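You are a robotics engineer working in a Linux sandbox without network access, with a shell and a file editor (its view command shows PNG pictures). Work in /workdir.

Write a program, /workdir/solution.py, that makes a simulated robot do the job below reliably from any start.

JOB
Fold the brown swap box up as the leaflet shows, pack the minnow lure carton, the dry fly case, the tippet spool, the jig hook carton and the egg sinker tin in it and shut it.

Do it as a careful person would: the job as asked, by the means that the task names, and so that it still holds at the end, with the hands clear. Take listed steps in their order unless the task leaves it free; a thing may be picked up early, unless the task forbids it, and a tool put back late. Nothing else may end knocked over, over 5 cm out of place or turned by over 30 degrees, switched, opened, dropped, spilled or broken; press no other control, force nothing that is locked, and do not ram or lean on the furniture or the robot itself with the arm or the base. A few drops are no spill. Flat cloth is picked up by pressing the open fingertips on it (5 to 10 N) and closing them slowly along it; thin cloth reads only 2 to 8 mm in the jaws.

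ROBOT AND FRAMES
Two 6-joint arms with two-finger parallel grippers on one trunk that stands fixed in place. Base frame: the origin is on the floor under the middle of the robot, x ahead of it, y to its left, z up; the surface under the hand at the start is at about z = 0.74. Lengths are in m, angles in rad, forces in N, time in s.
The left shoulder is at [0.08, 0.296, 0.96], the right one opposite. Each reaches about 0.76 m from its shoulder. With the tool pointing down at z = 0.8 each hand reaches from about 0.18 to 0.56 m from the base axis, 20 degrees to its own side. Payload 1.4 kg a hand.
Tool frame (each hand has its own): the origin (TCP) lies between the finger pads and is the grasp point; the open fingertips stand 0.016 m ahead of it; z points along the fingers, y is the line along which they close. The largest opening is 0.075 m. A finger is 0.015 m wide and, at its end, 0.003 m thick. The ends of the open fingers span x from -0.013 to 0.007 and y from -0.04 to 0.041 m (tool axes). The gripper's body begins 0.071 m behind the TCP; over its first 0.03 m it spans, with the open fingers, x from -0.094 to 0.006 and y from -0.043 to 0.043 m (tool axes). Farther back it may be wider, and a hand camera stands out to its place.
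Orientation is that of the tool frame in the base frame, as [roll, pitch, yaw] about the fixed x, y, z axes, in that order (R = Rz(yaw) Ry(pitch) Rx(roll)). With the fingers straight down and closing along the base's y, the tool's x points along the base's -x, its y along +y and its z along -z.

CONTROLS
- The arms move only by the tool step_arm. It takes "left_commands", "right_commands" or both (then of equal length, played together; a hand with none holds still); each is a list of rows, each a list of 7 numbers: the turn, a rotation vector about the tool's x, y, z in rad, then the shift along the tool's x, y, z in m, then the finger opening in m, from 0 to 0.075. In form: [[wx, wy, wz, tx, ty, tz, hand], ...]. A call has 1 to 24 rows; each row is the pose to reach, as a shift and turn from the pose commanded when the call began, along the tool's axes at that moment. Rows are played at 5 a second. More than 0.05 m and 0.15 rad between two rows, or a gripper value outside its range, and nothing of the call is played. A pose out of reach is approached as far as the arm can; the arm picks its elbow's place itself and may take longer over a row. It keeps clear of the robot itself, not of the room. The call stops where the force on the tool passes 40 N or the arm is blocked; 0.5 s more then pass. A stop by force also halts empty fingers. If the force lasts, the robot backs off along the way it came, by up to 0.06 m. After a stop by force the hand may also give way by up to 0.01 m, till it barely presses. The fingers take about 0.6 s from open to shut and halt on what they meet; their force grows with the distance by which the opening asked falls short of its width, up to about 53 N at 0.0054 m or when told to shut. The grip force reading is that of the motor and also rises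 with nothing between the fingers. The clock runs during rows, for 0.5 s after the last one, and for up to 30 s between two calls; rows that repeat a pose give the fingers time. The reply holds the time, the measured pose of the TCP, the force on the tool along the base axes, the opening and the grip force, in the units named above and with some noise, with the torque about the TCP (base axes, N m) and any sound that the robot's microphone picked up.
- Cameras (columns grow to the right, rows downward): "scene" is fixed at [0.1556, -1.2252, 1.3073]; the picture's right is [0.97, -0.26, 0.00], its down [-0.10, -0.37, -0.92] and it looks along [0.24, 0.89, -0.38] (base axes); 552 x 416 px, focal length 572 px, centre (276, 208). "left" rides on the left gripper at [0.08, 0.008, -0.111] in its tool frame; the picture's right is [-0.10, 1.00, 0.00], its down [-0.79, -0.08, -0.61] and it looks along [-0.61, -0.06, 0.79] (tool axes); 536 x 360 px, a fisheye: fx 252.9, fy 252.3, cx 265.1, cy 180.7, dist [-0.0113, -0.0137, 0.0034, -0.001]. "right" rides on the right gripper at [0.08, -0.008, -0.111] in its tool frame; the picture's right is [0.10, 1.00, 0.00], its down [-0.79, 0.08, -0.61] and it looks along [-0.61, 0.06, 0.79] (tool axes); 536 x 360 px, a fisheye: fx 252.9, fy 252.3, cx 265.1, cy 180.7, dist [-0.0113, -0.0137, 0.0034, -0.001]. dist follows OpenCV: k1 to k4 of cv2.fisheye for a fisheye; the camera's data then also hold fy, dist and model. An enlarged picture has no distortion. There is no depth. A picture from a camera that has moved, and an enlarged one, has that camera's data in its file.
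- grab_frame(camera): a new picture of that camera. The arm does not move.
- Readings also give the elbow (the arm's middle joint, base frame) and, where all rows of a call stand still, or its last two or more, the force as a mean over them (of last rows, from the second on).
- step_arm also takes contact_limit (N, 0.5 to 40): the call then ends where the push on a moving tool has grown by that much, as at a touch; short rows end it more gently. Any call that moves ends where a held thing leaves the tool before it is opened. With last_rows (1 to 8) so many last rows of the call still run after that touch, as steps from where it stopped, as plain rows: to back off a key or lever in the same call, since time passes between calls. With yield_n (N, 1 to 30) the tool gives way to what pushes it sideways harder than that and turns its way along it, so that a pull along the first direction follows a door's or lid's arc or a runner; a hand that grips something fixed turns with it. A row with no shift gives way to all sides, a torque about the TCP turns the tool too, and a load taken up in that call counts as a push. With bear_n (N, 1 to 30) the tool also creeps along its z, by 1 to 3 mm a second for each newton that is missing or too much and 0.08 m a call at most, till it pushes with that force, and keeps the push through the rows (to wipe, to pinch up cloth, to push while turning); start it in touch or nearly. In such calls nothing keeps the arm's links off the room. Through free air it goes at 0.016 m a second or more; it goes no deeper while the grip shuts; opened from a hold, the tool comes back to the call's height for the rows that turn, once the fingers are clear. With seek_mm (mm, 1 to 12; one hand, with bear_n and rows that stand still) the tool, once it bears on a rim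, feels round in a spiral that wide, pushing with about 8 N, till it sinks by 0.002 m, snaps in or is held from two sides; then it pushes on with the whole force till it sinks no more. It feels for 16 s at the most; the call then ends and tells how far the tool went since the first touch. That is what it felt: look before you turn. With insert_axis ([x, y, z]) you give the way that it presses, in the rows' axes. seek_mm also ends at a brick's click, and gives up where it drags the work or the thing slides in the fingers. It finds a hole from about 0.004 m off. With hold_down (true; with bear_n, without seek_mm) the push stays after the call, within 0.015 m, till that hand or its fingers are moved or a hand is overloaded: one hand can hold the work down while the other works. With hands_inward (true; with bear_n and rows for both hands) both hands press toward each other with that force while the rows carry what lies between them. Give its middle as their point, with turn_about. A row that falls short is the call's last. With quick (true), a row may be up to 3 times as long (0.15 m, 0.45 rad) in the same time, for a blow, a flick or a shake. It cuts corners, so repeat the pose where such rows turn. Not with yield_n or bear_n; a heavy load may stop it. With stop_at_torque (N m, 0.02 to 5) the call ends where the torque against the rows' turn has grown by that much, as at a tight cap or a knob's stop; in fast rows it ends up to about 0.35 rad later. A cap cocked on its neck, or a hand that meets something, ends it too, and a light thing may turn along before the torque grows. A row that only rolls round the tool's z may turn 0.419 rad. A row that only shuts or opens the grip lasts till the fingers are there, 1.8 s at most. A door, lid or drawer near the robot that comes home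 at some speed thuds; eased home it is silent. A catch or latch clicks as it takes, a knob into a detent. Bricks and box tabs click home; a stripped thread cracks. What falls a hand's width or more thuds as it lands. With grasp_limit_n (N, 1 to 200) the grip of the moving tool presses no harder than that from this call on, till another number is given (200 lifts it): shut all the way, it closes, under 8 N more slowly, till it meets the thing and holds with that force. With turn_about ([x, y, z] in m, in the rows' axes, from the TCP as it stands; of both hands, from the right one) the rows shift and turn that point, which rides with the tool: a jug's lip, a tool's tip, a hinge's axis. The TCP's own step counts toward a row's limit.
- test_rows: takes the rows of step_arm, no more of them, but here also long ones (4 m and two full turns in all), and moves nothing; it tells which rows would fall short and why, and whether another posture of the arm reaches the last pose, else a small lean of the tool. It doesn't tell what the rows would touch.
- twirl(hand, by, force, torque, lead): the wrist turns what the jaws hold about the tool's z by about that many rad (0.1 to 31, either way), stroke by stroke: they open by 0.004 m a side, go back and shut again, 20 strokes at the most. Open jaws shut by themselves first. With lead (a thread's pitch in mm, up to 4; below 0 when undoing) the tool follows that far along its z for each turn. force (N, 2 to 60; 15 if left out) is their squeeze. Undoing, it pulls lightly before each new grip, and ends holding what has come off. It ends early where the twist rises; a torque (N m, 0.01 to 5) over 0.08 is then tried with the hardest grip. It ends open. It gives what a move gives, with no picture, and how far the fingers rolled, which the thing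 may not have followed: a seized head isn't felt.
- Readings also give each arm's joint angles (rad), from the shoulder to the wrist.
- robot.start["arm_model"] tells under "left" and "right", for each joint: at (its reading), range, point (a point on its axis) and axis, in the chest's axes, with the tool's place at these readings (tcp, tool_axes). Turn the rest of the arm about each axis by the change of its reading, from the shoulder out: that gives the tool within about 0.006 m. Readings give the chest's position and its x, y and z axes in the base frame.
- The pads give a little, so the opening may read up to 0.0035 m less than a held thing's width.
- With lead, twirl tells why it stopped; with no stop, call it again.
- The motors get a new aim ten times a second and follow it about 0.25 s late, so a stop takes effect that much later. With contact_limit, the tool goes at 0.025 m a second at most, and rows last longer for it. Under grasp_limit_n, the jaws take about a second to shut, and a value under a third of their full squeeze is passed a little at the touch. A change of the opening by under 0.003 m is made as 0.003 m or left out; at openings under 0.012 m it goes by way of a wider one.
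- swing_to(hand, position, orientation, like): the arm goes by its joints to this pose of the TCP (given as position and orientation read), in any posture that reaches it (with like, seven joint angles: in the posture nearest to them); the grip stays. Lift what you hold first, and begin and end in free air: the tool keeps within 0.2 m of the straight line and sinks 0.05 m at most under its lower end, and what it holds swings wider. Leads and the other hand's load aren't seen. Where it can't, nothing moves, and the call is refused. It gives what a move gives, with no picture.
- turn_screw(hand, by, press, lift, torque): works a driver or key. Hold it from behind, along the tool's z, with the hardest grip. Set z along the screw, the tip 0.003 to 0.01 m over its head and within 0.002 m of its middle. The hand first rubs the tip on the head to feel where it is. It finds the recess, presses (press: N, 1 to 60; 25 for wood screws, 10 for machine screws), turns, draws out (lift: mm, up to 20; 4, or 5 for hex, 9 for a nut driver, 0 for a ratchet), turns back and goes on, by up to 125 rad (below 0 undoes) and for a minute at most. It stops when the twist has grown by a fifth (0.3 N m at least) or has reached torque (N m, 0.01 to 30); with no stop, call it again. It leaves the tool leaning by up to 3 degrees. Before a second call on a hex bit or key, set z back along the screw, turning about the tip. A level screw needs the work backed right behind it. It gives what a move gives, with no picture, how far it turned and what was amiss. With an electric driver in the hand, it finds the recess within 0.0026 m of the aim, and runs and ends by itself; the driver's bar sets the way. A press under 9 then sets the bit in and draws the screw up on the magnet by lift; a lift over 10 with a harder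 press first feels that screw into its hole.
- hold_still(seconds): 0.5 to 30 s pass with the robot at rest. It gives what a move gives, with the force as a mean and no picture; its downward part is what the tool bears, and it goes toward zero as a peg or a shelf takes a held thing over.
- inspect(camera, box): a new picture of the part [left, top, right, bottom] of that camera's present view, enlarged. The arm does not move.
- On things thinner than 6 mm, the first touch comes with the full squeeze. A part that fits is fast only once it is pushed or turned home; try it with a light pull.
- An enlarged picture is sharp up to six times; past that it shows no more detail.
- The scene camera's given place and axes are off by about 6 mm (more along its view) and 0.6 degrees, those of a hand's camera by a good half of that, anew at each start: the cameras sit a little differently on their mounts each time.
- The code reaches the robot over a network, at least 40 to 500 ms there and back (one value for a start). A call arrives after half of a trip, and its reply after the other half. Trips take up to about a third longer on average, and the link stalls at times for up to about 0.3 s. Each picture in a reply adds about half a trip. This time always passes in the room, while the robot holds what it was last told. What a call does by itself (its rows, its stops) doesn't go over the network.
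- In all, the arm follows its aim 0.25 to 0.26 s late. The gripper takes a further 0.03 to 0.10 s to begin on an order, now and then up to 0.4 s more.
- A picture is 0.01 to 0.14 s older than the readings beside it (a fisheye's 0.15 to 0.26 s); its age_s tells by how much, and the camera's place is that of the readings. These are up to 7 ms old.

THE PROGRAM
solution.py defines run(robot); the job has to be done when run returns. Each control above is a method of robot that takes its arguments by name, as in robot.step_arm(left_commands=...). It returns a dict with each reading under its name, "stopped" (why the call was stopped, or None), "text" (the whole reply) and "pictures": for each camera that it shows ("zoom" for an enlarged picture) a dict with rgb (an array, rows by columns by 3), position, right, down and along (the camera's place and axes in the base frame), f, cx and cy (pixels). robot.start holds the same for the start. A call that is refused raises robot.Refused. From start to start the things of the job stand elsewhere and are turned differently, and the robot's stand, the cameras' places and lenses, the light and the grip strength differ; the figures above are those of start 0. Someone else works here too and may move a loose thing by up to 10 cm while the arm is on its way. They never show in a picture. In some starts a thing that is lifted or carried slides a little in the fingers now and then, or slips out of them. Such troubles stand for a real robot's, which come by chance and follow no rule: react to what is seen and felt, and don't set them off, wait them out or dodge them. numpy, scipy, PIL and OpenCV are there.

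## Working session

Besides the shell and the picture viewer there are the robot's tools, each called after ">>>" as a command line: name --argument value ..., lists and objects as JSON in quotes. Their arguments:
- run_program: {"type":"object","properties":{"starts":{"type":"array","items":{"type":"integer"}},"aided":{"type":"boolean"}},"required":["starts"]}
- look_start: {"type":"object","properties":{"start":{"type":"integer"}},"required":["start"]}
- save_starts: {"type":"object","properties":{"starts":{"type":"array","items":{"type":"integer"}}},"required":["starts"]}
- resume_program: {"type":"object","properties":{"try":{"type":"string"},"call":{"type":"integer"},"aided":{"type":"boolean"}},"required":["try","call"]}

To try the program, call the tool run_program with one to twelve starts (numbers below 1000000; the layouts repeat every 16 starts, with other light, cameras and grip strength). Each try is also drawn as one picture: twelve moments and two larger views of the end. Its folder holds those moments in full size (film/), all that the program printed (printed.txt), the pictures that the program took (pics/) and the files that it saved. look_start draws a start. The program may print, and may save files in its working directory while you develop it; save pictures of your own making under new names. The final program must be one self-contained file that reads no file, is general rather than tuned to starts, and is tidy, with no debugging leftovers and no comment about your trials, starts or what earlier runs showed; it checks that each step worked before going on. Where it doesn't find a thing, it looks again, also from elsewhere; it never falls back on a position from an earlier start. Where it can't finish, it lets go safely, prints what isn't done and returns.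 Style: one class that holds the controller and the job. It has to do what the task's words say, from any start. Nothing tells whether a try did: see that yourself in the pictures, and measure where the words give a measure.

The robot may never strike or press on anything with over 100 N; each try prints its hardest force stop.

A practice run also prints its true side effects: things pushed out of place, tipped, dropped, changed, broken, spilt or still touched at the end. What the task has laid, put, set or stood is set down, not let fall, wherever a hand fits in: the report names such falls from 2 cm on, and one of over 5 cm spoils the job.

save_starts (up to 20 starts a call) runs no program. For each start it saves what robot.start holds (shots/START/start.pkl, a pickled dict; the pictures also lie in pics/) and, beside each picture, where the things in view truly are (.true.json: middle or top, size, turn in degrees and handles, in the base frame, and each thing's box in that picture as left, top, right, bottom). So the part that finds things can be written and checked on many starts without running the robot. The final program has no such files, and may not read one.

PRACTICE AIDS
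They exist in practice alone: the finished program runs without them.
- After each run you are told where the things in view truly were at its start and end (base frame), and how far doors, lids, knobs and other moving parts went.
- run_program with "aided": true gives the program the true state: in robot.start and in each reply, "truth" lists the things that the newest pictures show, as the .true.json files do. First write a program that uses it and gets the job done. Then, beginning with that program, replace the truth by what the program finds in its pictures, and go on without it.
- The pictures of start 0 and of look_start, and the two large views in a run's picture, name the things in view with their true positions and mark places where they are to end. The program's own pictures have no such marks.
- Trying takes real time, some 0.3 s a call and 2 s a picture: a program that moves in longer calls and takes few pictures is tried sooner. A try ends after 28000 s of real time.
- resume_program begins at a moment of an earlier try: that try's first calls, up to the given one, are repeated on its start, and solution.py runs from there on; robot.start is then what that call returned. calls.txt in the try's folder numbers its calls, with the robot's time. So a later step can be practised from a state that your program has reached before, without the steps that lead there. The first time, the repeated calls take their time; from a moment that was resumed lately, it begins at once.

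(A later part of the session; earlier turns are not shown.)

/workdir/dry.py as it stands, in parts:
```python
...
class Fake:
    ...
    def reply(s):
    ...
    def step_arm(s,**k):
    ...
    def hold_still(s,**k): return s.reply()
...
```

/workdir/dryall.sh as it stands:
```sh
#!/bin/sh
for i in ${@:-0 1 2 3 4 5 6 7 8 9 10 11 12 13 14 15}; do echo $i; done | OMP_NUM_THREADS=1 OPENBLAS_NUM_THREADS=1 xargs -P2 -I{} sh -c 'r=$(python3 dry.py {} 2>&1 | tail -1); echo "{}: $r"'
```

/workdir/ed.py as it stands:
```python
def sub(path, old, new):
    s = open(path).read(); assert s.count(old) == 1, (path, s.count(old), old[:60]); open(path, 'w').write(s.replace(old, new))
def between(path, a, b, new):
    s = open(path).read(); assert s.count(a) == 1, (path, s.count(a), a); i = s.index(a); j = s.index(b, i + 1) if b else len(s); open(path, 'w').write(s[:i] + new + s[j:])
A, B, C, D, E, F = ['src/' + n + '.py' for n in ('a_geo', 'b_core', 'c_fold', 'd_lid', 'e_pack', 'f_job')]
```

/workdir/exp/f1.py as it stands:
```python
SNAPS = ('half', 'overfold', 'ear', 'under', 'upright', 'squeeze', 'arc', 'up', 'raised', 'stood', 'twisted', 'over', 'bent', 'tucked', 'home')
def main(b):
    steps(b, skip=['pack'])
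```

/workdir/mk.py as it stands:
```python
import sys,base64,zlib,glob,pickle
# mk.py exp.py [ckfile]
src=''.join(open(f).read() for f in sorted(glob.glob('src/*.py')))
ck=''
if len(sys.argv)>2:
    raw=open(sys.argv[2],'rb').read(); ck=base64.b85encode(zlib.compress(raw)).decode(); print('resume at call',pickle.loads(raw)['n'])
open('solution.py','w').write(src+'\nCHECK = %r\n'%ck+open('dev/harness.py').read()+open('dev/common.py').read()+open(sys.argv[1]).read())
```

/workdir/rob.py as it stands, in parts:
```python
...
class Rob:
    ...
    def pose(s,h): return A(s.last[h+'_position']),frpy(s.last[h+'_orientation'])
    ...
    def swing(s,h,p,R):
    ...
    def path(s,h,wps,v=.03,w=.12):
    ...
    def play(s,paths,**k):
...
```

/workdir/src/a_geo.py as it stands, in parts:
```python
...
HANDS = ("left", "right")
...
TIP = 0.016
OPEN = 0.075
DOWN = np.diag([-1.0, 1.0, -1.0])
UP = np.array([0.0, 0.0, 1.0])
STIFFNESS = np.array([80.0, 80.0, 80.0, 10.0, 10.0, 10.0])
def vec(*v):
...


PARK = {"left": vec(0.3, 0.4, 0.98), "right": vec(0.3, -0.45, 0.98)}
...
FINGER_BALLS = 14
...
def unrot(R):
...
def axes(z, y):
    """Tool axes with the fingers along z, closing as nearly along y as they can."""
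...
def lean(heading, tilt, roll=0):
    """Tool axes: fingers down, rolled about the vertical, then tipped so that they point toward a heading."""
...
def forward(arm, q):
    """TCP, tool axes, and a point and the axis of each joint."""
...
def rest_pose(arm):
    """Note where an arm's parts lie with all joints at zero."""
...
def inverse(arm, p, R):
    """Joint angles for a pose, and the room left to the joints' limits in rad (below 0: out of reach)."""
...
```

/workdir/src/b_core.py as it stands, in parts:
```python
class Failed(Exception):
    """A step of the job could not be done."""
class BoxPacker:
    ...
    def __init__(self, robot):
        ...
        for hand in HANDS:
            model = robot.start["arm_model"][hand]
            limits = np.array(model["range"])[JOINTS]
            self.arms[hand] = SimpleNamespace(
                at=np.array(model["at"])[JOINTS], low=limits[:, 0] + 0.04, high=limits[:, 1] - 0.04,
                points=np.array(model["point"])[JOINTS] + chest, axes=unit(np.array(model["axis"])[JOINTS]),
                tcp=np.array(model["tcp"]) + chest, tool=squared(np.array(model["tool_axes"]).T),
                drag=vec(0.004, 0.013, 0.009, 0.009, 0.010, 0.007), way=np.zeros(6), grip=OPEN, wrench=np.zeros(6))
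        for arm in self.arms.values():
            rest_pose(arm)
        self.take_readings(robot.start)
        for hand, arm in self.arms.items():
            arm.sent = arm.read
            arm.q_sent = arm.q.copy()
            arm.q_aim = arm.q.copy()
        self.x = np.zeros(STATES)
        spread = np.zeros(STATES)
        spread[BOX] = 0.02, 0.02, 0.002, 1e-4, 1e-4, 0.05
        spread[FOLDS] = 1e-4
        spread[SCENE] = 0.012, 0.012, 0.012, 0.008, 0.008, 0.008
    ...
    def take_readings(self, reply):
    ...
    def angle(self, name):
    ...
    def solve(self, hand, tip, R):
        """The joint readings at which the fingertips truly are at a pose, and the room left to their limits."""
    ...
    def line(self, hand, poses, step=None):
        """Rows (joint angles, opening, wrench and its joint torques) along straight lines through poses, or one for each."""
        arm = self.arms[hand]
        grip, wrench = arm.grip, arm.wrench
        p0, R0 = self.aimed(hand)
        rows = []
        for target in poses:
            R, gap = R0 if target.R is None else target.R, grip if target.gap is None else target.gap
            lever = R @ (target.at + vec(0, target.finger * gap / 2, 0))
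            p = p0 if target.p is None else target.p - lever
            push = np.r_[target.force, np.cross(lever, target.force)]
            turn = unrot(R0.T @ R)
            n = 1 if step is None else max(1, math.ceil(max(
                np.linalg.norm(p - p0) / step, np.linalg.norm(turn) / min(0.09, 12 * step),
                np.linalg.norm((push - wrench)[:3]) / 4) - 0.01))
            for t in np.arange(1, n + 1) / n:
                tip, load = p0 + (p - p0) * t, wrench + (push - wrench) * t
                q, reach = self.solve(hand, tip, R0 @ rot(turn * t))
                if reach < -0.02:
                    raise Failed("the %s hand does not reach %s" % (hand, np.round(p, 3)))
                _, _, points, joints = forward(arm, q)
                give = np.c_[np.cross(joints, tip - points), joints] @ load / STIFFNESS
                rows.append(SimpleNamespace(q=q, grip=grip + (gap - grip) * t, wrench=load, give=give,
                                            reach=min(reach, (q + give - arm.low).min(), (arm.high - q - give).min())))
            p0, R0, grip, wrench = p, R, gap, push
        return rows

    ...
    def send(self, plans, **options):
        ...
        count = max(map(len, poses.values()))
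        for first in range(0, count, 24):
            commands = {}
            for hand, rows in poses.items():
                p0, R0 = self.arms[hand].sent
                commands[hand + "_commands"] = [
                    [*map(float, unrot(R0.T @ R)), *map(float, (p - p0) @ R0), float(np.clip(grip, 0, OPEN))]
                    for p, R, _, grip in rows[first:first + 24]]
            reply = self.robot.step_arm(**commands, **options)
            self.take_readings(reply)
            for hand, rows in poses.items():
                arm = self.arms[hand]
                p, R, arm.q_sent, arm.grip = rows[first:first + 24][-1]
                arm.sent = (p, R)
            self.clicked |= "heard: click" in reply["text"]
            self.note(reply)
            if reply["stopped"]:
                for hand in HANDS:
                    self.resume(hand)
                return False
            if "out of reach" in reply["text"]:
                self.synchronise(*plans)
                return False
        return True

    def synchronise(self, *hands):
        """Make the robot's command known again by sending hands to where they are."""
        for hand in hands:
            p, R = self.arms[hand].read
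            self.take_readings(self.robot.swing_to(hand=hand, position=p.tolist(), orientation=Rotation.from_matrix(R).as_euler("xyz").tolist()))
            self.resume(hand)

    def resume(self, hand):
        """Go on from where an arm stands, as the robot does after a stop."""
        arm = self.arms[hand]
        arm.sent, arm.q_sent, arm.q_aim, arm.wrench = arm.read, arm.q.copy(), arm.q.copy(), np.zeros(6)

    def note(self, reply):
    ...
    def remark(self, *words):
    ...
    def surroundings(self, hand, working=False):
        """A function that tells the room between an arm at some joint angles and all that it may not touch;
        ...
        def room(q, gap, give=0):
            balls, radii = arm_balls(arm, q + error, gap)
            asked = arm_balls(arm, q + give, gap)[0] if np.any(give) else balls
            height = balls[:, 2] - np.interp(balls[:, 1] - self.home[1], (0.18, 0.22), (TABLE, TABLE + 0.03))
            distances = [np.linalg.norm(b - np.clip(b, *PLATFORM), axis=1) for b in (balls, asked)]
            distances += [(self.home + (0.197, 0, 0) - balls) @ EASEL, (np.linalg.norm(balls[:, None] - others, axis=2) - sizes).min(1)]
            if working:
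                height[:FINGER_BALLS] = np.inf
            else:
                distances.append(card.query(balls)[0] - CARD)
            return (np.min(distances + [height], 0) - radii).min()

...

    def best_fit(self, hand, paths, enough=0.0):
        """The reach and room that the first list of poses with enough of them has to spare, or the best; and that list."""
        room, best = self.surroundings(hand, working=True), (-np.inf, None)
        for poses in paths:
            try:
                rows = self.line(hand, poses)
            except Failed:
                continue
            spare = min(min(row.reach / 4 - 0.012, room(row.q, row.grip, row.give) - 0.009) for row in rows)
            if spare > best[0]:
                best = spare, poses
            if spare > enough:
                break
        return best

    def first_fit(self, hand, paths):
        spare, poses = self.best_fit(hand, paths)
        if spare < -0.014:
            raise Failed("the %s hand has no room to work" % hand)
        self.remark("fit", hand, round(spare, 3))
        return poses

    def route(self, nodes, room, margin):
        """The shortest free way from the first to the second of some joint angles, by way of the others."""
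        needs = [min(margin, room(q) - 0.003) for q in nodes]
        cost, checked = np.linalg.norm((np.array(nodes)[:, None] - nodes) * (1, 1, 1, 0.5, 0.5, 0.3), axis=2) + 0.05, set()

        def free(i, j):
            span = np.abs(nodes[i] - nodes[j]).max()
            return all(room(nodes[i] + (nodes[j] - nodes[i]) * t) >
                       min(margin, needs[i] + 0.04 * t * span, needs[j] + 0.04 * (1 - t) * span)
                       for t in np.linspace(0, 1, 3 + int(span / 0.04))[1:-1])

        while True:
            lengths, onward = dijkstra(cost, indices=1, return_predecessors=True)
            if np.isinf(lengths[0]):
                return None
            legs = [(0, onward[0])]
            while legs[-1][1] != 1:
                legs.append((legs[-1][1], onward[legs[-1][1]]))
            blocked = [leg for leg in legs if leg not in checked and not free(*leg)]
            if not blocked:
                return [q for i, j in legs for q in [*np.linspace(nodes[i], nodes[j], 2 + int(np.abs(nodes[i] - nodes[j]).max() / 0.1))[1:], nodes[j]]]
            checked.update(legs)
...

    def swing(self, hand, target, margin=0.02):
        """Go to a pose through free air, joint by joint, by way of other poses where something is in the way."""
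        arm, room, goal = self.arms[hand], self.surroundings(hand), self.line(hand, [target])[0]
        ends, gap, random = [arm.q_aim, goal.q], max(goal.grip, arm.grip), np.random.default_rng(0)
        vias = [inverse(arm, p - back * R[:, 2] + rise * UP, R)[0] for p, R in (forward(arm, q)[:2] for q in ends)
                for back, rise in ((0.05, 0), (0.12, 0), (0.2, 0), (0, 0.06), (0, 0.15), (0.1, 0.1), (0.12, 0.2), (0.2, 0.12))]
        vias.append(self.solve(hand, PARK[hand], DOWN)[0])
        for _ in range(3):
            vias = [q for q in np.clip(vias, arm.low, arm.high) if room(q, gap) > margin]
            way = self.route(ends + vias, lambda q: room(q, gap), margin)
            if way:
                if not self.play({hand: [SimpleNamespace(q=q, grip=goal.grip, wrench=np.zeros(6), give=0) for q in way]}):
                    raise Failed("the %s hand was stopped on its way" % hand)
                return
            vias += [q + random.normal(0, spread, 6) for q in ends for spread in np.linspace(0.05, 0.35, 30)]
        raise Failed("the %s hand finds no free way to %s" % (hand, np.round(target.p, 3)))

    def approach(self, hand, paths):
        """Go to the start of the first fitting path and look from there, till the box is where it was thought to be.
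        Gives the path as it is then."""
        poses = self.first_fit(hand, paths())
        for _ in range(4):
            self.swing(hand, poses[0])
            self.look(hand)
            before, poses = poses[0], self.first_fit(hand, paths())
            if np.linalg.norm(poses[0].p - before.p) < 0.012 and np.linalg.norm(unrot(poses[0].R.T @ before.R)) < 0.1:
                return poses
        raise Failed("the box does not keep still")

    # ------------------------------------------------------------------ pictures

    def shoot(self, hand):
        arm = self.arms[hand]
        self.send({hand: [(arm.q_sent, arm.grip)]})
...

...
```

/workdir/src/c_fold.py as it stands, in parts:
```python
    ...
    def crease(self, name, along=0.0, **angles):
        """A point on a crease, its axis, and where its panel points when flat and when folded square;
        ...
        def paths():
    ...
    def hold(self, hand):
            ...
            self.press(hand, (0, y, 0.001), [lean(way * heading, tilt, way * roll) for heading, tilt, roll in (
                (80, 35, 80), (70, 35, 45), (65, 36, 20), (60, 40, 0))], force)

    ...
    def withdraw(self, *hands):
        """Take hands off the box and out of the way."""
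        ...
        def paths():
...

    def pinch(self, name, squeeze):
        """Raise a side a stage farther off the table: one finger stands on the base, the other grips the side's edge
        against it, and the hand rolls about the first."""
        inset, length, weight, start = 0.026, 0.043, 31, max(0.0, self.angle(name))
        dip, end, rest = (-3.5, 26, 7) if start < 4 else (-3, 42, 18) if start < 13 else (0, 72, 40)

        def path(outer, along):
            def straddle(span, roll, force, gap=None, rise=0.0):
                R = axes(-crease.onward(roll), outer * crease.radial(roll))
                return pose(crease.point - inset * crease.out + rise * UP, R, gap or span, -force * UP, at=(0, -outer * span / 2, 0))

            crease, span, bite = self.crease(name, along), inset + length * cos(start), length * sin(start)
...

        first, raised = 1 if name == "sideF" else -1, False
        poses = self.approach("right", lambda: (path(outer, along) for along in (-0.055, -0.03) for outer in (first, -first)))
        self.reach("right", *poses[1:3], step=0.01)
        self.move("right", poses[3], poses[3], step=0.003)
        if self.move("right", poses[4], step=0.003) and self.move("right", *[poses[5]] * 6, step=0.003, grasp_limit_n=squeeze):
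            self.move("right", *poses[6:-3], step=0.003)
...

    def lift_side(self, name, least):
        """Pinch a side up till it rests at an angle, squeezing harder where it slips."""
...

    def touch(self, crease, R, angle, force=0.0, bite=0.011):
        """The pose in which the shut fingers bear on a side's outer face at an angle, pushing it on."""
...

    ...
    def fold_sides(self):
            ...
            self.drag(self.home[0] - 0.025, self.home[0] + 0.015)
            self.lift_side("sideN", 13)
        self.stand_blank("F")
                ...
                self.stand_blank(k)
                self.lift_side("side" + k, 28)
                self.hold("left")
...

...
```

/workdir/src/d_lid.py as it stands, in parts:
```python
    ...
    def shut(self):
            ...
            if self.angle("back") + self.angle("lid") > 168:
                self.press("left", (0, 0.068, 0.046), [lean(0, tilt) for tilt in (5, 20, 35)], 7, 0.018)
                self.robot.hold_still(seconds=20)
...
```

```bash
cd /workdir && python3 - <<'E'
from ed import *
import re
sub(B, '''            reply = self.robot.step_arm(**commands, **options)
            self.take_readings(reply)
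            for hand, rows in poses.items():
                arm = self.arms[hand]
                p, R, arm.q_sent, arm.grip = rows[first:first + 24][-1]
                arm.sent = (p, R)
            self.clicked |= "heard: click" in reply["text"]
            self.note(reply)
            if reply["stopped"]:
                for hand in HANDS:
                    self.resume(hand)
                return False
''', '''            reply = self.robot.step_arm(**commands, **options)
            for hand, rows in poses.items():
                arm = self.arms[hand]
                p, R, arm.q_sent, arm.grip = rows[first:first + 24][-1]
                arm.sent = (p, R)
            if not self.heed(reply):
                return False
''')
between(B, "    def synchronise(self", "    def resume(self", '''    def heed(self, reply):
        """Take in a reply. Tells whether its call ran without a stop."""
        self.take_readings(reply)
        self.clicked |= "heard: click" in reply["text"]
        self.note(reply)
        if reply["stopped"]:
            for hand in HANDS:
                self.resume(hand)
        return not reply["stopped"]

    def dwell(self, seconds):
        return self.heed(self.robot.hold_still(seconds=seconds))

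    def synchronise(self, *hands):
        """Make the robot's command known again by sending hands to where they are, or a little clear of the body."""
        for hand in hands:
            for _ in range(3):
                p, R = self.arms[hand].read
                try:
                    self.heed(self.robot.swing_to(hand=hand, position=p.tolist(), orientation=Rotation.from_matrix(R).as_euler("xyz").tolist()))
                    break
                except self.robot.Refused:
                    row = [0, 0, 0, *(vec(0.015, 0, 0.015) @ R).tolist(), float(self.arms[hand].grip)]
                    self.heed(self.robot.step_arm(**{hand + "_commands": [row]}))
            self.resume(hand)

''')
for f in (C, D):
    s = open(f).read(); s = re.sub(r"self\.robot\.hold_still\(seconds=([^)]*)\)", r"self.dwell(\1)", s); open(f, 'w').write(s)
sub(B, '''        for arm in self.arms.values():
            rest_pose(arm)
''', '''        for arm in self.arms.values():
            arm.low[2] = ELBOW
            rest_pose(arm)
''')
sub(A, "OPEN = 0.075\n", "OPEN = 0.075\nELBOW = 0.5\n")
sub(B, '''            if working:
                height[:FINGER_BALLS] = np.inf
''', '''            distances.append(np.linalg.norm(balls - np.minimum(balls, 0.97) * UP - arm.points[0] * (1, 1, 0), axis=1) - 0.04)
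            if working:
                height[:FINGER_BALLS] = np.inf
''')
between(B, "    def best_fit(self", "    def route(self", '''    def best_fit(self, hand, paths, enough=0.0):
        """The reach and room that the first list of poses with enough of them has to spare, or the best; and that list."""
        room, best = self.surroundings(hand, working=True), (-np.inf, None)
        for poses in paths:
            try:
                rows = self.line(hand, poses)
            except Failed:
                continue
            spare = min(min(row.reach / 4 - 0.012, room(row.q, row.grip, row.give) - 0.009) for row in rows)
            if spare > best[0]:
                best = spare, poses
            if spare > enough:
                break
        return best

    def first_fit(self, hand, paths, enough=0.0):
        spare, poses = self.best_fit(hand, paths, enough)
        if spare < -0.014:
            raise Failed("the %s hand has no room to work" % hand)
        self.remark("fit", hand, round(spare, 3))
        return poses

''')
between(B, "    def swing(self", "    # ------------------------------------------------------------------ pictures", '''    def swing(self, hand, target, margin=0.02):
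        """Go to a pose through free air, joint by joint, by way of other poses where something is in the way."""
        arm, room, goal = self.arms[hand], self.surroundings(hand), self.line(hand, [target])[0]
        ends, gap, random = [arm.q_aim, goal.q], max(goal.grip, arm.grip), np.random.default_rng(0)
        vias = [inverse(arm, p - back * R[:, 2] + rise * UP, R)[0] for p, R in (forward(arm, q)[:2] for q in ends)
                for back, rise in ((0.05, 0), (0.12, 0), (0.2, 0), (0, 0.06), (0, 0.15), (0.1, 0.1), (0.12, 0.2), (0.2, 0.12))]
        vias.append(self.solve(hand, PARK[hand], DOWN)[0])
        for _ in range(4):
            vias = [q for q in np.clip(vias, arm.low, arm.high) if room(q, gap) > margin]
            way = self.route([arm.q_aim, goal.q] + vias, lambda q: room(q, gap), margin)
            if way and self.play({hand: [SimpleNamespace(q=q, grip=goal.grip, wrench=np.zeros(6), give=0) for q in way]}):
                return
            vias += [q + random.normal(0, spread, 6) for q in ends for spread in np.linspace(0.05, 0.35, 30)]
        raise Failed("the %s hand finds no free way to %s" % (hand, np.round(target.p, 3)))

    def approach(self, hand, paths, look=None):
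        """Go to the start of the first fitting path and look from there, till things are where they were thought to be.
        Gives the path as it is then."""
        def apart(path):
            return np.linalg.norm(path[0].p - start.p) / 0.012 + np.linalg.norm(unrot(path[0].R.T @ start.R)) / 0.15

        poses = self.first_fit(hand, paths())
        for _ in range(5):
            start = poses[0]
            self.swing(hand, start)
            (look or self.look)(hand)
            options = list(paths())
            poses, same = self.first_fit(hand, options), min(options, key=apart)
            if apart(same) < 1.2 and self.best_fit(hand, [same])[0] > min(0, self.best_fit(hand, [poses])[0]) - 0.005:
                return same
        raise Failed("things do not keep still")

''')
sub(C, '''    def pinch(self, name, squeeze):''', '''    def pinch(self, name, harder):''')
sub(C, '''        inset, length, weight, start = 0.026, 0.043, 31, max(0.0, self.angle(name))
        dip, end, rest = (-3.5, 26, 7) if start < 4 else (-3, 42, 18) if start < 13 else (0, 72, 40)
''', '''        inset, length, weight, start = 0.026, 0.043, 27, max(0.0, self.angle(name))
        dip, end, rest, squeeze = (-3.5, 26, 8, 17) if start < 4 else (-3, 44, 19, 14)
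''')
sub(C, "grasp_limit_n=squeeze):", "grasp_limit_n=squeeze + harder):")
sub(C, "            self.dwell(10 if raised and end > 50 else 0.5)\n", "            self.dwell(8 if raised else 0.5)\n")
between(C, "    def lift_side(self", "    def touch(self", '''    def lift_side(self, name):
        """Pinch a side up till a finger gets under it, squeezing harder where it slips."""
        slips = 0
        for _ in range(8):
            if self.angle(name) > 15:
                return
            self.withdraw("left")
            slips += not self.pinch(name, 2.5 * min(slips, 2))
        raise Failed("a side does not come off the table")

''')
sub(C, 'self.lift_side("sideN", 13)', 'self.lift_side("sideN")')
sub(C, 'self.lift_side("side" + k, 28)', 'self.lift_side("side" + k)')
sub(C, "(80, 35, 80), (70, 35, 45), (65, 36, 20), (60, 40, 0))]", "(80, 35, 80), (70, 35, 45), (65, 36, 20), (60, 40, 0), (65, 46, 20))]")
E
python3 mk.py exp/f1.py && sh dryall.sh; grep -h "^ *\(left\|right\|!!\)" /tmp/dry14/log.txt /tmp/dry7/log.txt /tmp/dry8/log.txt | cut -c1-220
```

```text
1: dry ok 348 calls 706 s
0: dry ok 341 calls 690 s
3: dry ok 344 calls 702 s
2: dry ok 370 calls 748 s
4: dry ok 340 calls 699 s
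5: dry ok 341 calls 685 s
7: FAIL the left hand does not reach [ 0.38  -0.138  0.821] [('steps', 1828), ('fold_back', 1546), ('stand_for_lid', 1653), ('lift_off', 1123), ('move', 554), ('line', 463)]
6: dry ok 340 calls 687 s
8: FAIL the left hand does not reach [ 0.39  -0.128  0.819] [('steps', 1828), ('fold_back', 1546), ('stand_for_lid', 1653), ('lift_off', 1123), ('move', 554), ('line', 463)]
9: dry ok 374 calls 771 s
10: dry ok 373 calls 772 s
11: dry ok 343 calls 714 s
12: FAIL the left hand does not reach [ 0.379 -0.14   0.82 ] [('steps', 1828), ('fold_back', 1546), ('stand_for_lid', 1653), ('lift_off', 1123), ('move', 554), ('line', 463)]
13: dry ok 340 calls 686 s
14: FAIL the left hand has no room to work [('steps', 1828), ('shut', 1703), ('press', 1105), ('approach', 703), ('ff2', 70), ('first_fit', 653)]
15: dry ok 338 calls 683 s
!! left roll_front [ 0.38 -0.23] -> (-1, -1) X | X | X | r0.09(j2@25) -17(arm36@25) | r0.51(j2@25) -31(arm36@25)
!! left ['approach', 'press', 'shut'] all out of reach
!! right pinch [ 0.4  -0.25] -> (-1, -1) r0.35(j2@4) -10(tab@4) | r0.35(j2@4) -12(tab@4) | r0.34(j2@4) -13(tab@4) | r0.37(j2@4) -9(tab@4)
```

```bash
cd /workdir && python3 - <<'E'
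from ed import *
sub(A, "ELBOW = 0.5\n", "ELBOW = 0.46\n")
sub(B, "if reach < -0.02:", "if reach < (-0.02 if step is None else -0.3):")
sub(D, "for tilt in (5, 20, 35)], 7, 0.018)", "for tilt in (5, 20, 35)] + [lean(-60, 40)], 7, 0.018)")
sub(C, "inset, length, weight, start = 0.026, 0.043, 27, max", "inset, length, start = 0.026, 0.043, max")
sub(C, '''        def path(outer, along):
            def straddle(span, roll, force, gap=None, rise=0.0):
                R = axes(-crease.onward(roll), outer * crease.radial(roll))
                return pose(crease.point - inset * crease.out + rise * UP, R, gap or span, -force * UP, at=(0, -outer * span / 2, 0))
''', '''        def path(outer, along, weight, slant):
            def straddle(span, roll, force, gap=None, rise=0.0):
                R, push = axes(-crease.onward(roll), outer * crease.radial(roll)), -force * (UP + slant * crease.out)
                return pose(crease.point - inset * crease.out + rise * UP, R, gap or span, push, at=(0, -outer * span / 2, 0))
''')
sub(C, '''(path(outer, along) for along in (-0.055, -0.03) for outer in (first, -first)))''', '''(path(outer, along, *load) for load in ((27, 0), (24, 0.12), (21, 0.21))
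                                                for along in (-0.055, -0.03) for outer in (first, -first)))''')
E
python3 mk.py exp/f1.py && sh dryall.sh 7 8 9 10 2 14; for i in 2 7 8 9 10 14; do echo $i; grep -h "^ *\(left\|right\|!!\)" /tmp/dry$i/log.txt | cut -c1-260; done
```

```text
7: FAIL things do not keep still [('steps', 1829), ('fold_sides', 1343), ('lift_side', 1260), ('pinch', 1239), ('approach', 712)]
9: FAIL things do not keep still [('steps', 1829), ('fold_sides', 1343), ('lift_side', 1260), ('pinch', 1239), ('approach', 712)]
8: dry ok 348 calls 706 s
10: FAIL things do not keep still [('steps', 1829), ('fold_sides', 1343), ('lift_side', 1260), ('pinch', 1239), ('approach', 712)]
2: FAIL things do not keep still [('steps', 1829), ('fold_sides', 1343), ('lift_side', 1260), ('pinch', 1239), ('approach', 712)]
14: dry ok 401 calls 809 s
2
7
8
9
10
14
!! left roll_front [ 0.38 -0.23] -> (-1, -1) X | X | X | r0.13(j2@25) -17(arm36@25) | r0.55(j2@25) -31(arm36@25)
```

```bash
cd /workdir && python3 - <<'E'
from ed import *
sub(B, '''            poses, same = self.first_fit(hand, options), min(options, key=apart)
            if apart(same) < 1.2 and self.best_fit(hand, [same])[0] > min(0, self.best_fit(hand, [poses])[0]) - 0.005:
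                return same
''', '''            poses, (spare, close) = self.first_fit(hand, options), self.best_fit(hand, filter(begins_here, options))
            if spare > min(0, self.best_fit(hand, [poses])[0]) - 0.005:
                return close
''')
sub(B, '''        def apart(path):
            return np.linalg.norm(path[0].p - start.p) / 0.012 + np.linalg.norm(unrot(path[0].R.T @ start.R)) / 0.15
''', '''        def begins_here(path):
            return np.linalg.norm(path[0].p - start.p) < 0.012 and np.linalg.norm(unrot(path[0].R.T @ start.R)) < 0.1
''')
E
python3 mk.py exp/f1.py && sh dryall.sh 7 9 10 2; for i in 2 7 9 10; do echo $i; grep -h "^ *\(left\|right\|!!\)" /tmp/dry$i/log.txt | cut -c1-260; done; grep -h "arrange" /tmp/dry14/log.txt
```

```text
9: dry ok 374 calls 770 s
7: dry ok 373 calls 770 s
10: dry ok 373 calls 772 s
2: dry ok 370 calls 748 s
2
7
9
10
  remark arrange -0.03 [  0.385  -0.228 -20.   ]
  remark arrange -0.026 [  0.385  -0.228 -20.   ]
  remark arrange 0.009 [ 0.41  -0.248  0.   ]
  remark arrange -0.001 [  0.41   -0.248 -20.   ]
  remark arrange 0.013 [  0.385  -0.248 -60.   ]
  remark arrange 0.015 [  0.41   -0.248 -50.   ]
  remark arrange 0.015 [ 0.41  -0.248  0.   ]
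  remark arrange -0.001 [  0.41   -0.248 -20.   ]
```

>>> run_program --starts '[15,14,7,8]' --aided true

```text
start 15: the program ran to its end; ended at 878 s after 542 calls; force stops 0; side effects: swap box right side is still touched; picture: runs/052_start15/film.png
truly, at the start (base frame, m): brown swap box middle [0.4, -0.09, 0.741], turned -180.0 degrees; minnow lure carton middle [0.505, 0.23, 0.76], turned -90.0 degrees; brown swap box inside top [0.4, -0.092, 0.743], turned -180.0 degrees; dry fly case middle [0.42, 0.27, 0.757], turned -90.0 degrees; tippet spool middle [0.49, 0.136, 0.757], turned 102.0 degrees; jig hook carton middle [0.42, 0.178, 0.757], turned -90.0 degrees; egg sinker tin middle [0.339, 0.27, 0.758], turned 23.0 degrees; brown swap box right side middle [0.277, -0.09, 0.741], turned to 0.0 degrees (shut 90.0, open 0.0); brown swap box right front ear middle [0.277, 0.015, 0.741], turned to -0.0 degrees (shut 90.0, open 0.0); brown swap box front wall middle [0.4, 0.013, 0.741], turned to -0.0 degrees (shut 90.0, open 0.0); brown swap box right back ear middle [0.277, -0.193, 0.741], turned to 0.0 degrees (shut 90.0, open 0.0); brown swap box wall top middle [0.4, 0.038, 0.741], turned to -0.0 degrees (shut 90.0, open 0.0); brown swap box inner wall middle [0.4, 0.062, 0.741], turned to 0.0 degrees (shut 90.0, open 0.0); brown swap box back wall middle [0.4, -0.194, 0.741], turned to -0.0 degrees (shut 90.0, open 0.0); swap goods board middle [0.4, 0.23, 0.744], turned -90.0 degrees; brown swap box right lid wing middle [0.287, -0.294, 0.741], turned to 0.0 degrees (shut 90.0, open 0.0)
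truly, at the end (base frame, m): brown swap box middle [0.4, -0.085, 0.741], turned -180.0 degrees; minnow lure carton middle [0.505, 0.23, 0.76], turned -90.0 degrees; brown swap box inside top [0.4, -0.087, 0.743], turned -180.0 degrees; dry fly case middle [0.42, 0.27, 0.757], turned -90.0 degrees; tippet spool middle [0.49, 0.136, 0.757], turned 102.0 degrees; jig hook carton middle [0.42, 0.178, 0.757], turned -90.0 degrees; egg sinker tin middle [0.339, 0.27, 0.758], turned 23.0 degrees; brown swap box right side middle [0.298, -0.086, 0.763], turned to 90.6 degrees (shut 90.0, open 0.0); brown swap box right back ear middle [0.323, -0.167, 0.763], turned to 82.8 degrees (shut 90.0, open 0.0); brown swap box inner wall middle [0.399, 0.032, 0.778], turned to 53.3 degrees (shut 90.0, open 0.0); brown swap box front wall middle [0.399, 0.017, 0.747], turned to 15.2 degrees (shut 90.0, open 0.0); brown swap box wall top middle [0.399, 0.04, 0.756], turned to 46.7 degrees (shut 90.0, open 0.0); brown swap box right front ear middle [0.325, -0.006, 0.763], turned to 87.0 degrees (shut 90.0, open 0.0); brown swap box left front ear middle [0.483, -0.003, 0.771], turned to 83.2 degrees (shut 90.0, open 0.0); brown swap box back wall middle [0.4, -0.189, 0.741], turned to 0.0 degrees (shut 90.0, open 0.0); brown swap box left side middle [0.509, -0.084, 0.762], turned to 69.7 degrees (shut 90.0, open 0.0)
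truly, parts that move: brown swap box right side turns from 90 (shut) to 0 (open) degrees: 0 at the start, 0 to 139 on the way, 90.6 at the end; brown swap box right front ear turns from 90 (shut) to 0 (open) degrees: -0 at the start, -9.7 to 145.9 on the way, 87 at the end; brown swap box front wall turns from 90 (shut) to 0 (open) degrees: -0 at the start, -0.5 to 91 on the way, 15.2 at the end; brown swap box right back ear turns from 90 (shut) to 0 (open) degrees: 0 at the start, -9.7 to 139.3 on the way, 82.8 at the end; brown swap box wall top turns from 90 (shut) to 0 (open) degrees: -0 at the start, -0 to 98.3 on the way, 46.7 at the end; brown swap box inner wall turns from 90 (shut) to 0 (open) degrees: 0 at the start, 0 to 110.4 on the way, 53.3 at the end; brown swap box back wall turns from 90 (shut) to 0 (open) degrees: -0 at the start, -0.5 to 1.5 on the way, 0 at the end; brown swap box right lid wing turns from 90 (shut) to 0 (open) degrees: 0 at the start, 0 to 1.4 on the way, 1.3 at the end
Traceback (most recent call last):
  File "solution.py", line 1808, in run
    main(b)
    ~~~~^^^
  File "solution.py", line 1833, in main
    steps(b, skip=['pack'])
    ~~~~~^^^^^^^^^^^^^^^^^^
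  File "solution.py", line 1829, in steps
    if k not in skip: getattr(b, k)()
                      ~~~~~~~~~~~~~^^
  File "solution.py", line 1493, in fold_front
    raise Failed("the front wall does not lock")
<run_path>.Failed: the front wall does not lock

start 14: the program ran to its end; ended at 736 s after 405 calls; force stops 0; side effects: swap box right side is still touched; picture: runs/052_start14/film.png
truly, at the start (base frame, m): brown swap box middle [0.45, -0.29, 0.741], turned -180.0 degrees; minnow lure carton middle [0.566, 0.007, 0.76], turned -100.0 degrees; brown swap box inside top [0.45, -0.292, 0.743], turned -180.0 degrees; dry fly case middle [0.488, 0.06, 0.757], turned -100.0 degrees; tippet spool middle [0.401, -0.023, 0.757], turned 109.0 degrees; jig hook carton middle [0.473, -0.031, 0.757], turned -100.0 degrees; egg sinker tin middle [0.313, 0.052, 0.755], turned 3.0 degrees; brown swap box right front ear middle [0.327, -0.185, 0.741], turned to -0.0 degrees (shut 90.0, open 0.0); brown swap box right side middle [0.327, -0.29, 0.741], turned to 0.0 degrees (shut 90.0, open 0.0); brown swap box front wall middle [0.45, -0.187, 0.741], turned to -0.0 degrees (shut 90.0, open 0.0); brown swap box wall top middle [0.45, -0.162, 0.741], turned to -0.0 degrees (shut 90.0, open 0.0); brown swap box inner wall middle [0.45, -0.138, 0.741], turned to 0.0 degrees (shut 90.0, open 0.0); brown swap box right back ear middle [0.327, -0.393, 0.741], turned to 0.0 degrees (shut 90.0, open 0.0); brown swap box back wall middle [0.45, -0.394, 0.741], turned to -0.0 degrees (shut 90.0, open 0.0); brown swap box left front ear middle [0.573, -0.185, 0.741], turned to -0.0 degrees (shut 90.0, open 0.0); brown swap box left side middle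 [0.573, -0.29, 0.741], turned to 0.0 degrees (shut 90.0, open 0.0)
truly, at the end (base frame, m): brown swap box middle [0.378, -0.228, 0.742], turned 161.0 degrees; minnow lure carton middle [0.566, 0.007, 0.76], turned -100.0 degrees; brown swap box inside top [0.377, -0.229, 0.743], turned 161.0 degrees; dry fly case middle [0.488, 0.06, 0.757], turned -100.0 degrees; tippet spool middle [0.401, -0.023, 0.757], turned 109.0 degrees; jig hook carton middle [0.473, -0.031, 0.757], turned -100.0 degrees; egg sinker tin middle [0.313, 0.052, 0.755], turned 3.0 degrees; brown swap box right side middle [0.282, -0.194, 0.763], turned to 89.3 degrees (shut 90.0, open 0.0); brown swap box right back ear middle [0.278, -0.278, 0.763], turned to 83.5 degrees (shut 90.0, open 0.0); brown swap box right front ear middle [0.334, -0.127, 0.763], turned to 85.7 degrees (shut 90.0, open 0.0); brown swap box back wall middle [0.343, -0.325, 0.741], turned to 0.0 degrees (shut 90.0, open 0.0); brown swap box front wall middle [0.41, -0.136, 0.756], turned to 43.5 degrees (shut 90.0, open 0.0); brown swap box right lid wing middle [0.203, -0.383, 0.742], turned to 0.4 degrees (shut 90.0, open 0.0); brown swap box wall top middle [0.416, -0.119, 0.774], turned to 1.4 degrees (shut 90.0, open 0.0); brown swap box left back ear middle [0.425, -0.329, 0.764], turned to 84.7 degrees (shut 90.0, open 0.0); brown swap box inner wall middle [0.421, -0.103, 0.791], turned to 1.4 degrees (shut 90.0, open 0.0)
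truly, parts that move: brown swap box right front ear turns from 90 (shut) to 0 (open) degrees: -0 at the start, -14.6 to 138.9 on the way, 85.7 at the end; brown swap box right side turns from 90 (shut) to 0 (open) degrees: 0 at the start, 0 to 141.3 on the way, 89.3 at the end; brown swap box front wall turns from 90 (shut) to 0 (open) degrees: -0 at the start, -0.4 to 90.6 on the way, 43.5 at the end; brown swap box wall top turns from 90 (shut) to 0 (open) degrees: -0 at the start, -0 to 8.2 on the way, 1.4 at the end; brown swap box inner wall turns from 90 (shut) to 0 (open) degrees: 0 at the start, 0 to 6.9 on the way, 1.4 at the end; brown swap box right back ear turns from 90 (shut) to 0 (open) degrees: 0 at the start, -14.6 to 140.4 on the way, 83.5 at the end; brown swap box back wall turns from 90 (shut) to 0 (open) degrees: -0 at the start, -0 to 1.1 on the way, 0 at the end; brown swap box left front ear turns from 90 (shut) to 0 (open) degrees: -0 at the start, -28.5 to 145.9 on the way, 87 at the end
^^^^^^^^^^^^^^^^
  File "solution.py", line 1829, in steps
    if k not in skip: getattr(b, k)()
                      ~~~~~~~~~~~~~^^
  File "solution.py", line 1488, in fold_front
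    self.lock_front(self.roll_front())
                    ~~~~~~~~~~~~~~~^^
  File "solution.py", line 1453, in roll_front
    poses = self.approach("left", self.roll_paths)
  File "solution.py", line 703, in approach
    poses = self.first_fit(hand, paths())
  File "solution.py", line 653, in first_fit
    raise Failed("the %s hand has no room to work" % hand)
<run_path>.Failed: the left hand has no room to work

start 7: the program ran to its end; ended at 829 s after 481 calls; force stops 0; side effects: swap box is still touched; picture: runs/052_start7/film.png
truly, at the start (base frame, m): brown swap box middle [0.35, -0.24, 0.741], turned -180.0 degrees; minnow lure carton middle [0.454, 0.071, 0.76], turned -95.0 degrees; brown swap box inside top [0.35, -0.242, 0.743], turned -180.0 degrees; dry fly case middle [0.372, 0.118, 0.757], turned -95.0 degrees; tippet spool middle [0.208, 0.151, 0.756], turned -29.0 degrees; jig hook carton middle [0.365, 0.027, 0.757], turned -95.0 degrees; egg sinker tin middle [0.294, -0.01, 0.758], turned 167.0 degrees; swap goods board middle [0.349, 0.08, 0.744], turned -95.0 degrees; brown swap box front wall middle [0.35, -0.137, 0.741], turned to -0.0 degrees (shut 90.0, open 0.0); brown swap box wall top middle [0.35, -0.112, 0.741], turned to -0.0 degrees (shut 90.0, open 0.0); brown swap box right side middle [0.227, -0.24, 0.741], turned to 0.0 degrees (shut 90.0, open 0.0); brown swap box inner wall middle [0.35, -0.088, 0.741], turned to 0.0 degrees (shut 90.0, open 0.0); brown swap box right front ear middle [0.227, -0.135, 0.741], turned to -0.0 degrees (shut 90.0, open 0.0); brown swap box back wall middle [0.35, -0.344, 0.741], turned to -0.0 degrees (shut 90.0, open 0.0); brown swap box left side middle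 [0.473, -0.24, 0.741], turned to 0.0 degrees (shut 90.0, open 0.0); brown swap box left front ear middle [0.473, -0.135, 0.741], turned to -0.0 degrees (shut 90.0, open 0.0)
truly, at the end (base frame, m): brown swap box middle [0.368, -0.244, 0.741], turned 173.0 degrees; minnow lure carton middle [0.454, 0.071, 0.76], turned -95.0 degrees; brown swap box inside top [0.368, -0.246, 0.743], turned 173.0 degrees; dry fly case middle [0.372, 0.118, 0.757], turned -95.0 degrees; tippet spool middle [0.208, 0.151, 0.756], turned -29.0 degrees; jig hook carton middle [0.365, 0.027, 0.757], turned -95.0 degrees; egg sinker tin middle [0.294, -0.01, 0.758], turned 167.0 degrees; brown swap box back wall middle [0.356, -0.347, 0.741], turned to 0.0 degrees (shut 90.0, open 0.0); brown swap box left front ear middle [0.458, -0.17, 0.769], turned to 77.2 degrees (shut 90.0, open 0.0); brown swap box right back ear middle [0.277, -0.314, 0.767], turned to 85.0 degrees (shut 90.0, open 0.0); brown swap box left back ear middle [0.441, -0.335, 0.768], turned to 82.9 degrees (shut 90.0, open 0.0); brown swap box front wall middle [0.38, -0.142, 0.741], turned to -0.0 degrees (shut 90.0, open 0.0); brown swap box wall top middle [0.383, -0.117, 0.742], turned to 0.0 degrees (shut 90.0, open 0.0); brown swap box inner wall middle [0.386, -0.093, 0.742], turned to -0.0 degrees (shut 90.0, open 0.0); brown swap box right side middle [0.263, -0.232, 0.763], turned to 78.5 degrees (shut 90.0, open 0.0); brown swap box left side middle [0.474, -0.257, 0.762], turned to 75.6 degrees (shut 90.0, open 0.0)
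truly, parts that move: brown swap box front wall turns from 90 (shut) to 0 (open) degrees: -0 at the start, -0 to 0.2 on the way, -0 at the end; brown swap box wall top turns from 90 (shut) to 0 (open) degrees: -0 at the start, -0 to -0 on the way, 0 at the end; brown swap box right side turns from 90 (shut) to 0 (open) degrees: 0 at the start, 0 to 143.5 on the way, 78.5 at the end; brown swap box inner wall turns from 90 (shut) to 0 (open) degrees: 0 at the start, 0 to 0 on the way, -0 at the end; brown swap box right front ear turns from 90 (shut) to 0 (open) degrees: -0 at the start, -21.3 to 148.9 on the way, 88.8 at the end; brown swap box back wall turns from 90 (shut) to 0 (open) degrees: -0 at the start, -0 to 0.1 on the way, 0 at the end; brown swap box left side turns from 90 (shut) to 0 (open) degrees: 0 at the start, 0 to 142.8 on the way, 75.6 at the end; brown swap box left front ear turns from 90 (shut) to 0 (open) degrees: -0 at the start, -19.1 to 129.9 on the way, 77.2 at the end
Traceback (most recent call last):
  File "solution.py", line 1808, in run
    main(b)
    ~~~~^^^
  File "solution.py", line 1833, in main
    steps(b, skip=['pack'])
    ~~~~~^^^^^^^^^^^^^^^^^^
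  File "solution.py", line 1829, in steps
    if k not in skip: getattr(b, k)()
                      ~~~~~~~~~~~~~^^
  File "solution.py", line 1389, in fold_ears
    self.fold_ear(hand, name)
    ~~~~~~~~~~~~~^^^^^^^^^^^^
  File "solution.py", line 1385, in fold_ear
    raise Failed("an ear does not stay in")
<run_path>.Failed: an ear does not stay in

start 8: the program ran to its end; ended at 981 s after 526 calls; force stops 0; side effects: swap box flap is still touched; picture: runs/052_start8/film.png
truly, at the start (base frame, m): brown swap box middle [0.5, -0.24, 0.741], turned -180.0 degrees; minnow lure carton middle [0.606, 0.083, 0.76], turned -87.0 degrees; brown swap box inside top [0.5, -0.242, 0.743], turned -180.0 degrees; dry fly case middle [0.519, 0.118, 0.757], turned -87.0 degrees; tippet spool middle [0.438, 0.162, 0.757], turned 106.0 degrees; jig hook carton middle [0.524, 0.027, 0.757], turned -87.0 degrees; egg sinker tin middle [0.459, -0.011, 0.758], turned 98.0 degrees; brown swap box right front ear middle [0.377, -0.135, 0.741], turned to -0.0 degrees (shut 90.0, open 0.0); brown swap box right side middle [0.377, -0.24, 0.741], turned to 0.0 degrees (shut 90.0, open 0.0); brown swap box front wall middle [0.5, -0.137, 0.741], turned to -0.0 degrees (shut 90.0, open 0.0); brown swap box wall top middle [0.5, -0.112, 0.741], turned to -0.0 degrees (shut 90.0, open 0.0); brown swap box inner wall middle [0.5, -0.088, 0.741], turned to 0.0 degrees (shut 90.0, open 0.0); brown swap box right back ear middle [0.377, -0.343, 0.741], turned to 0.0 degrees (shut 90.0, open 0.0); brown swap box back wall middle [0.5, -0.344, 0.741], turned to -0.0 degrees (shut 90.0, open 0.0); brown swap box left front ear middle [0.623, -0.135, 0.741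], turned to -0.0 degrees (shut 90.0, open 0.0); brown swap box left side middle [0.623, -0.24, 0.741], turned to 0.0 degrees (shut 90.0, open 0.0)
truly, at the end (base frame, m): brown swap box middle [0.398, -0.15, 0.751], turned 173.0 degrees; minnow lure carton middle [0.606, 0.083, 0.76], turned -87.0 degrees; brown swap box inside top [0.398, -0.152, 0.752], turned 173.0 degrees; dry fly case middle [0.519, 0.118, 0.757], turned -87.0 degrees; tippet spool middle [0.438, 0.162, 0.757], turned 106.0 degrees; jig hook carton middle [0.524, 0.027, 0.757], turned -87.0 degrees; egg sinker tin middle [0.459, -0.011, 0.758], turned 98.0 degrees; brown swap box lid middle [0.376, -0.341, 0.786], turned to 0.7 degrees (shut 90.0, open 0.0); brown swap box lid flap middle [0.366, -0.427, 0.821], turned to 1.1 degrees (shut 90.0, open 0.0); brown swap box wall top middle [0.407, -0.077, 0.803], turned to 79.5 degrees (shut 90.0, open 0.0); brown swap box front wall middle [0.408, -0.072, 0.782], turned to 89.4 degrees (shut 90.0, open 0.0); brown swap box inner wall middle [0.407, -0.079, 0.782], turned to 99.4 degrees (shut 90.0, open 0.0); brown swap box right front ear middle [0.334, -0.066, 0.781], turned to 89.6 degrees (shut 90.0, open 0.0); brown swap box left lid wing middle [0.488, -0.357, 0.787], turned to 0.2 degrees (shut 90.0, open 0.0); brown swap box back wall middle [0.386, -0.251, 0.749], turned to 27.8 degrees (shut 90.0, open 0.0); brown swap box right lid wing middle [0.263, -0.33, 0.787], turned to 0.0 degrees (shut 90.0, open 0.0)
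truly, parts that move: brown swap box right front ear turns from 90 (shut) to 0 (open) degrees: -0 at the start, -9.2 to 143.1 on the way, 89.6 at the end; brown swap box right side turns from 90 (shut) to 0 (open) degrees: 0 at the start, 0 to 138.8 on the way, 90.7 at the end; brown swap box front wall turns from 90 (shut) to 0 (open) degrees: -0 at the start, -0.6 to 90.8 on the way, 89.4 at the end; brown swap box wall top turns from 90 (shut) to 0 (open) degrees: -0 at the start, -0 to 98.5 on the way, 79.5 at the end; brown swap box inner wall turns from 90 (shut) to 0 (open) degrees: 0 at the start, 0 to 109.3 on the way, 99.4 at the end; brown swap box right back ear turns from 90 (shut) to 0 (open) degrees: 0 at the start, -9.2 to 143.8 on the way, 85.7 at the end; brown swap box back wall turns from 90 (shut) to 0 (open) degrees: -0 at the start, -0 to 27.8 on the way, 27.8 at the end; brown swap box left front ear turns from 90 (shut) to 0 (open) degrees: -0 at the start, -18.3 to 145.5 on the way, 89.5 at the end
                   ~~~~~~~~~~~~~^^
  File "solution.py", line 1548, in fold_back
    self.stand_lid_up()
    ~~~~~~~~~~~~~~~~~^^
  File "solution.py", line 1659, in stand_lid_up
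    self.approach("left", lambda: [[self.backing(off=0.03, rise=0.06), self.backing()]])
    ~~~~~~~~~~~~~^^^^^^^^^^^^^^^^^^^^^^^^^^^^^^^^^^^^^^^^^^^^^^^^^^^^^^^^^^^^^^^^^^^^^^^
  File "solution.py", line 707, in approach
    (look or self.look)(hand)
    ~~~~~~~~~~~~~~~~~~~^^^^^^
  File "solution.py", line 1023, in look
    raise Failed("the box is not to be made out")
<run_path>.Failed: the box is not to be made out
```

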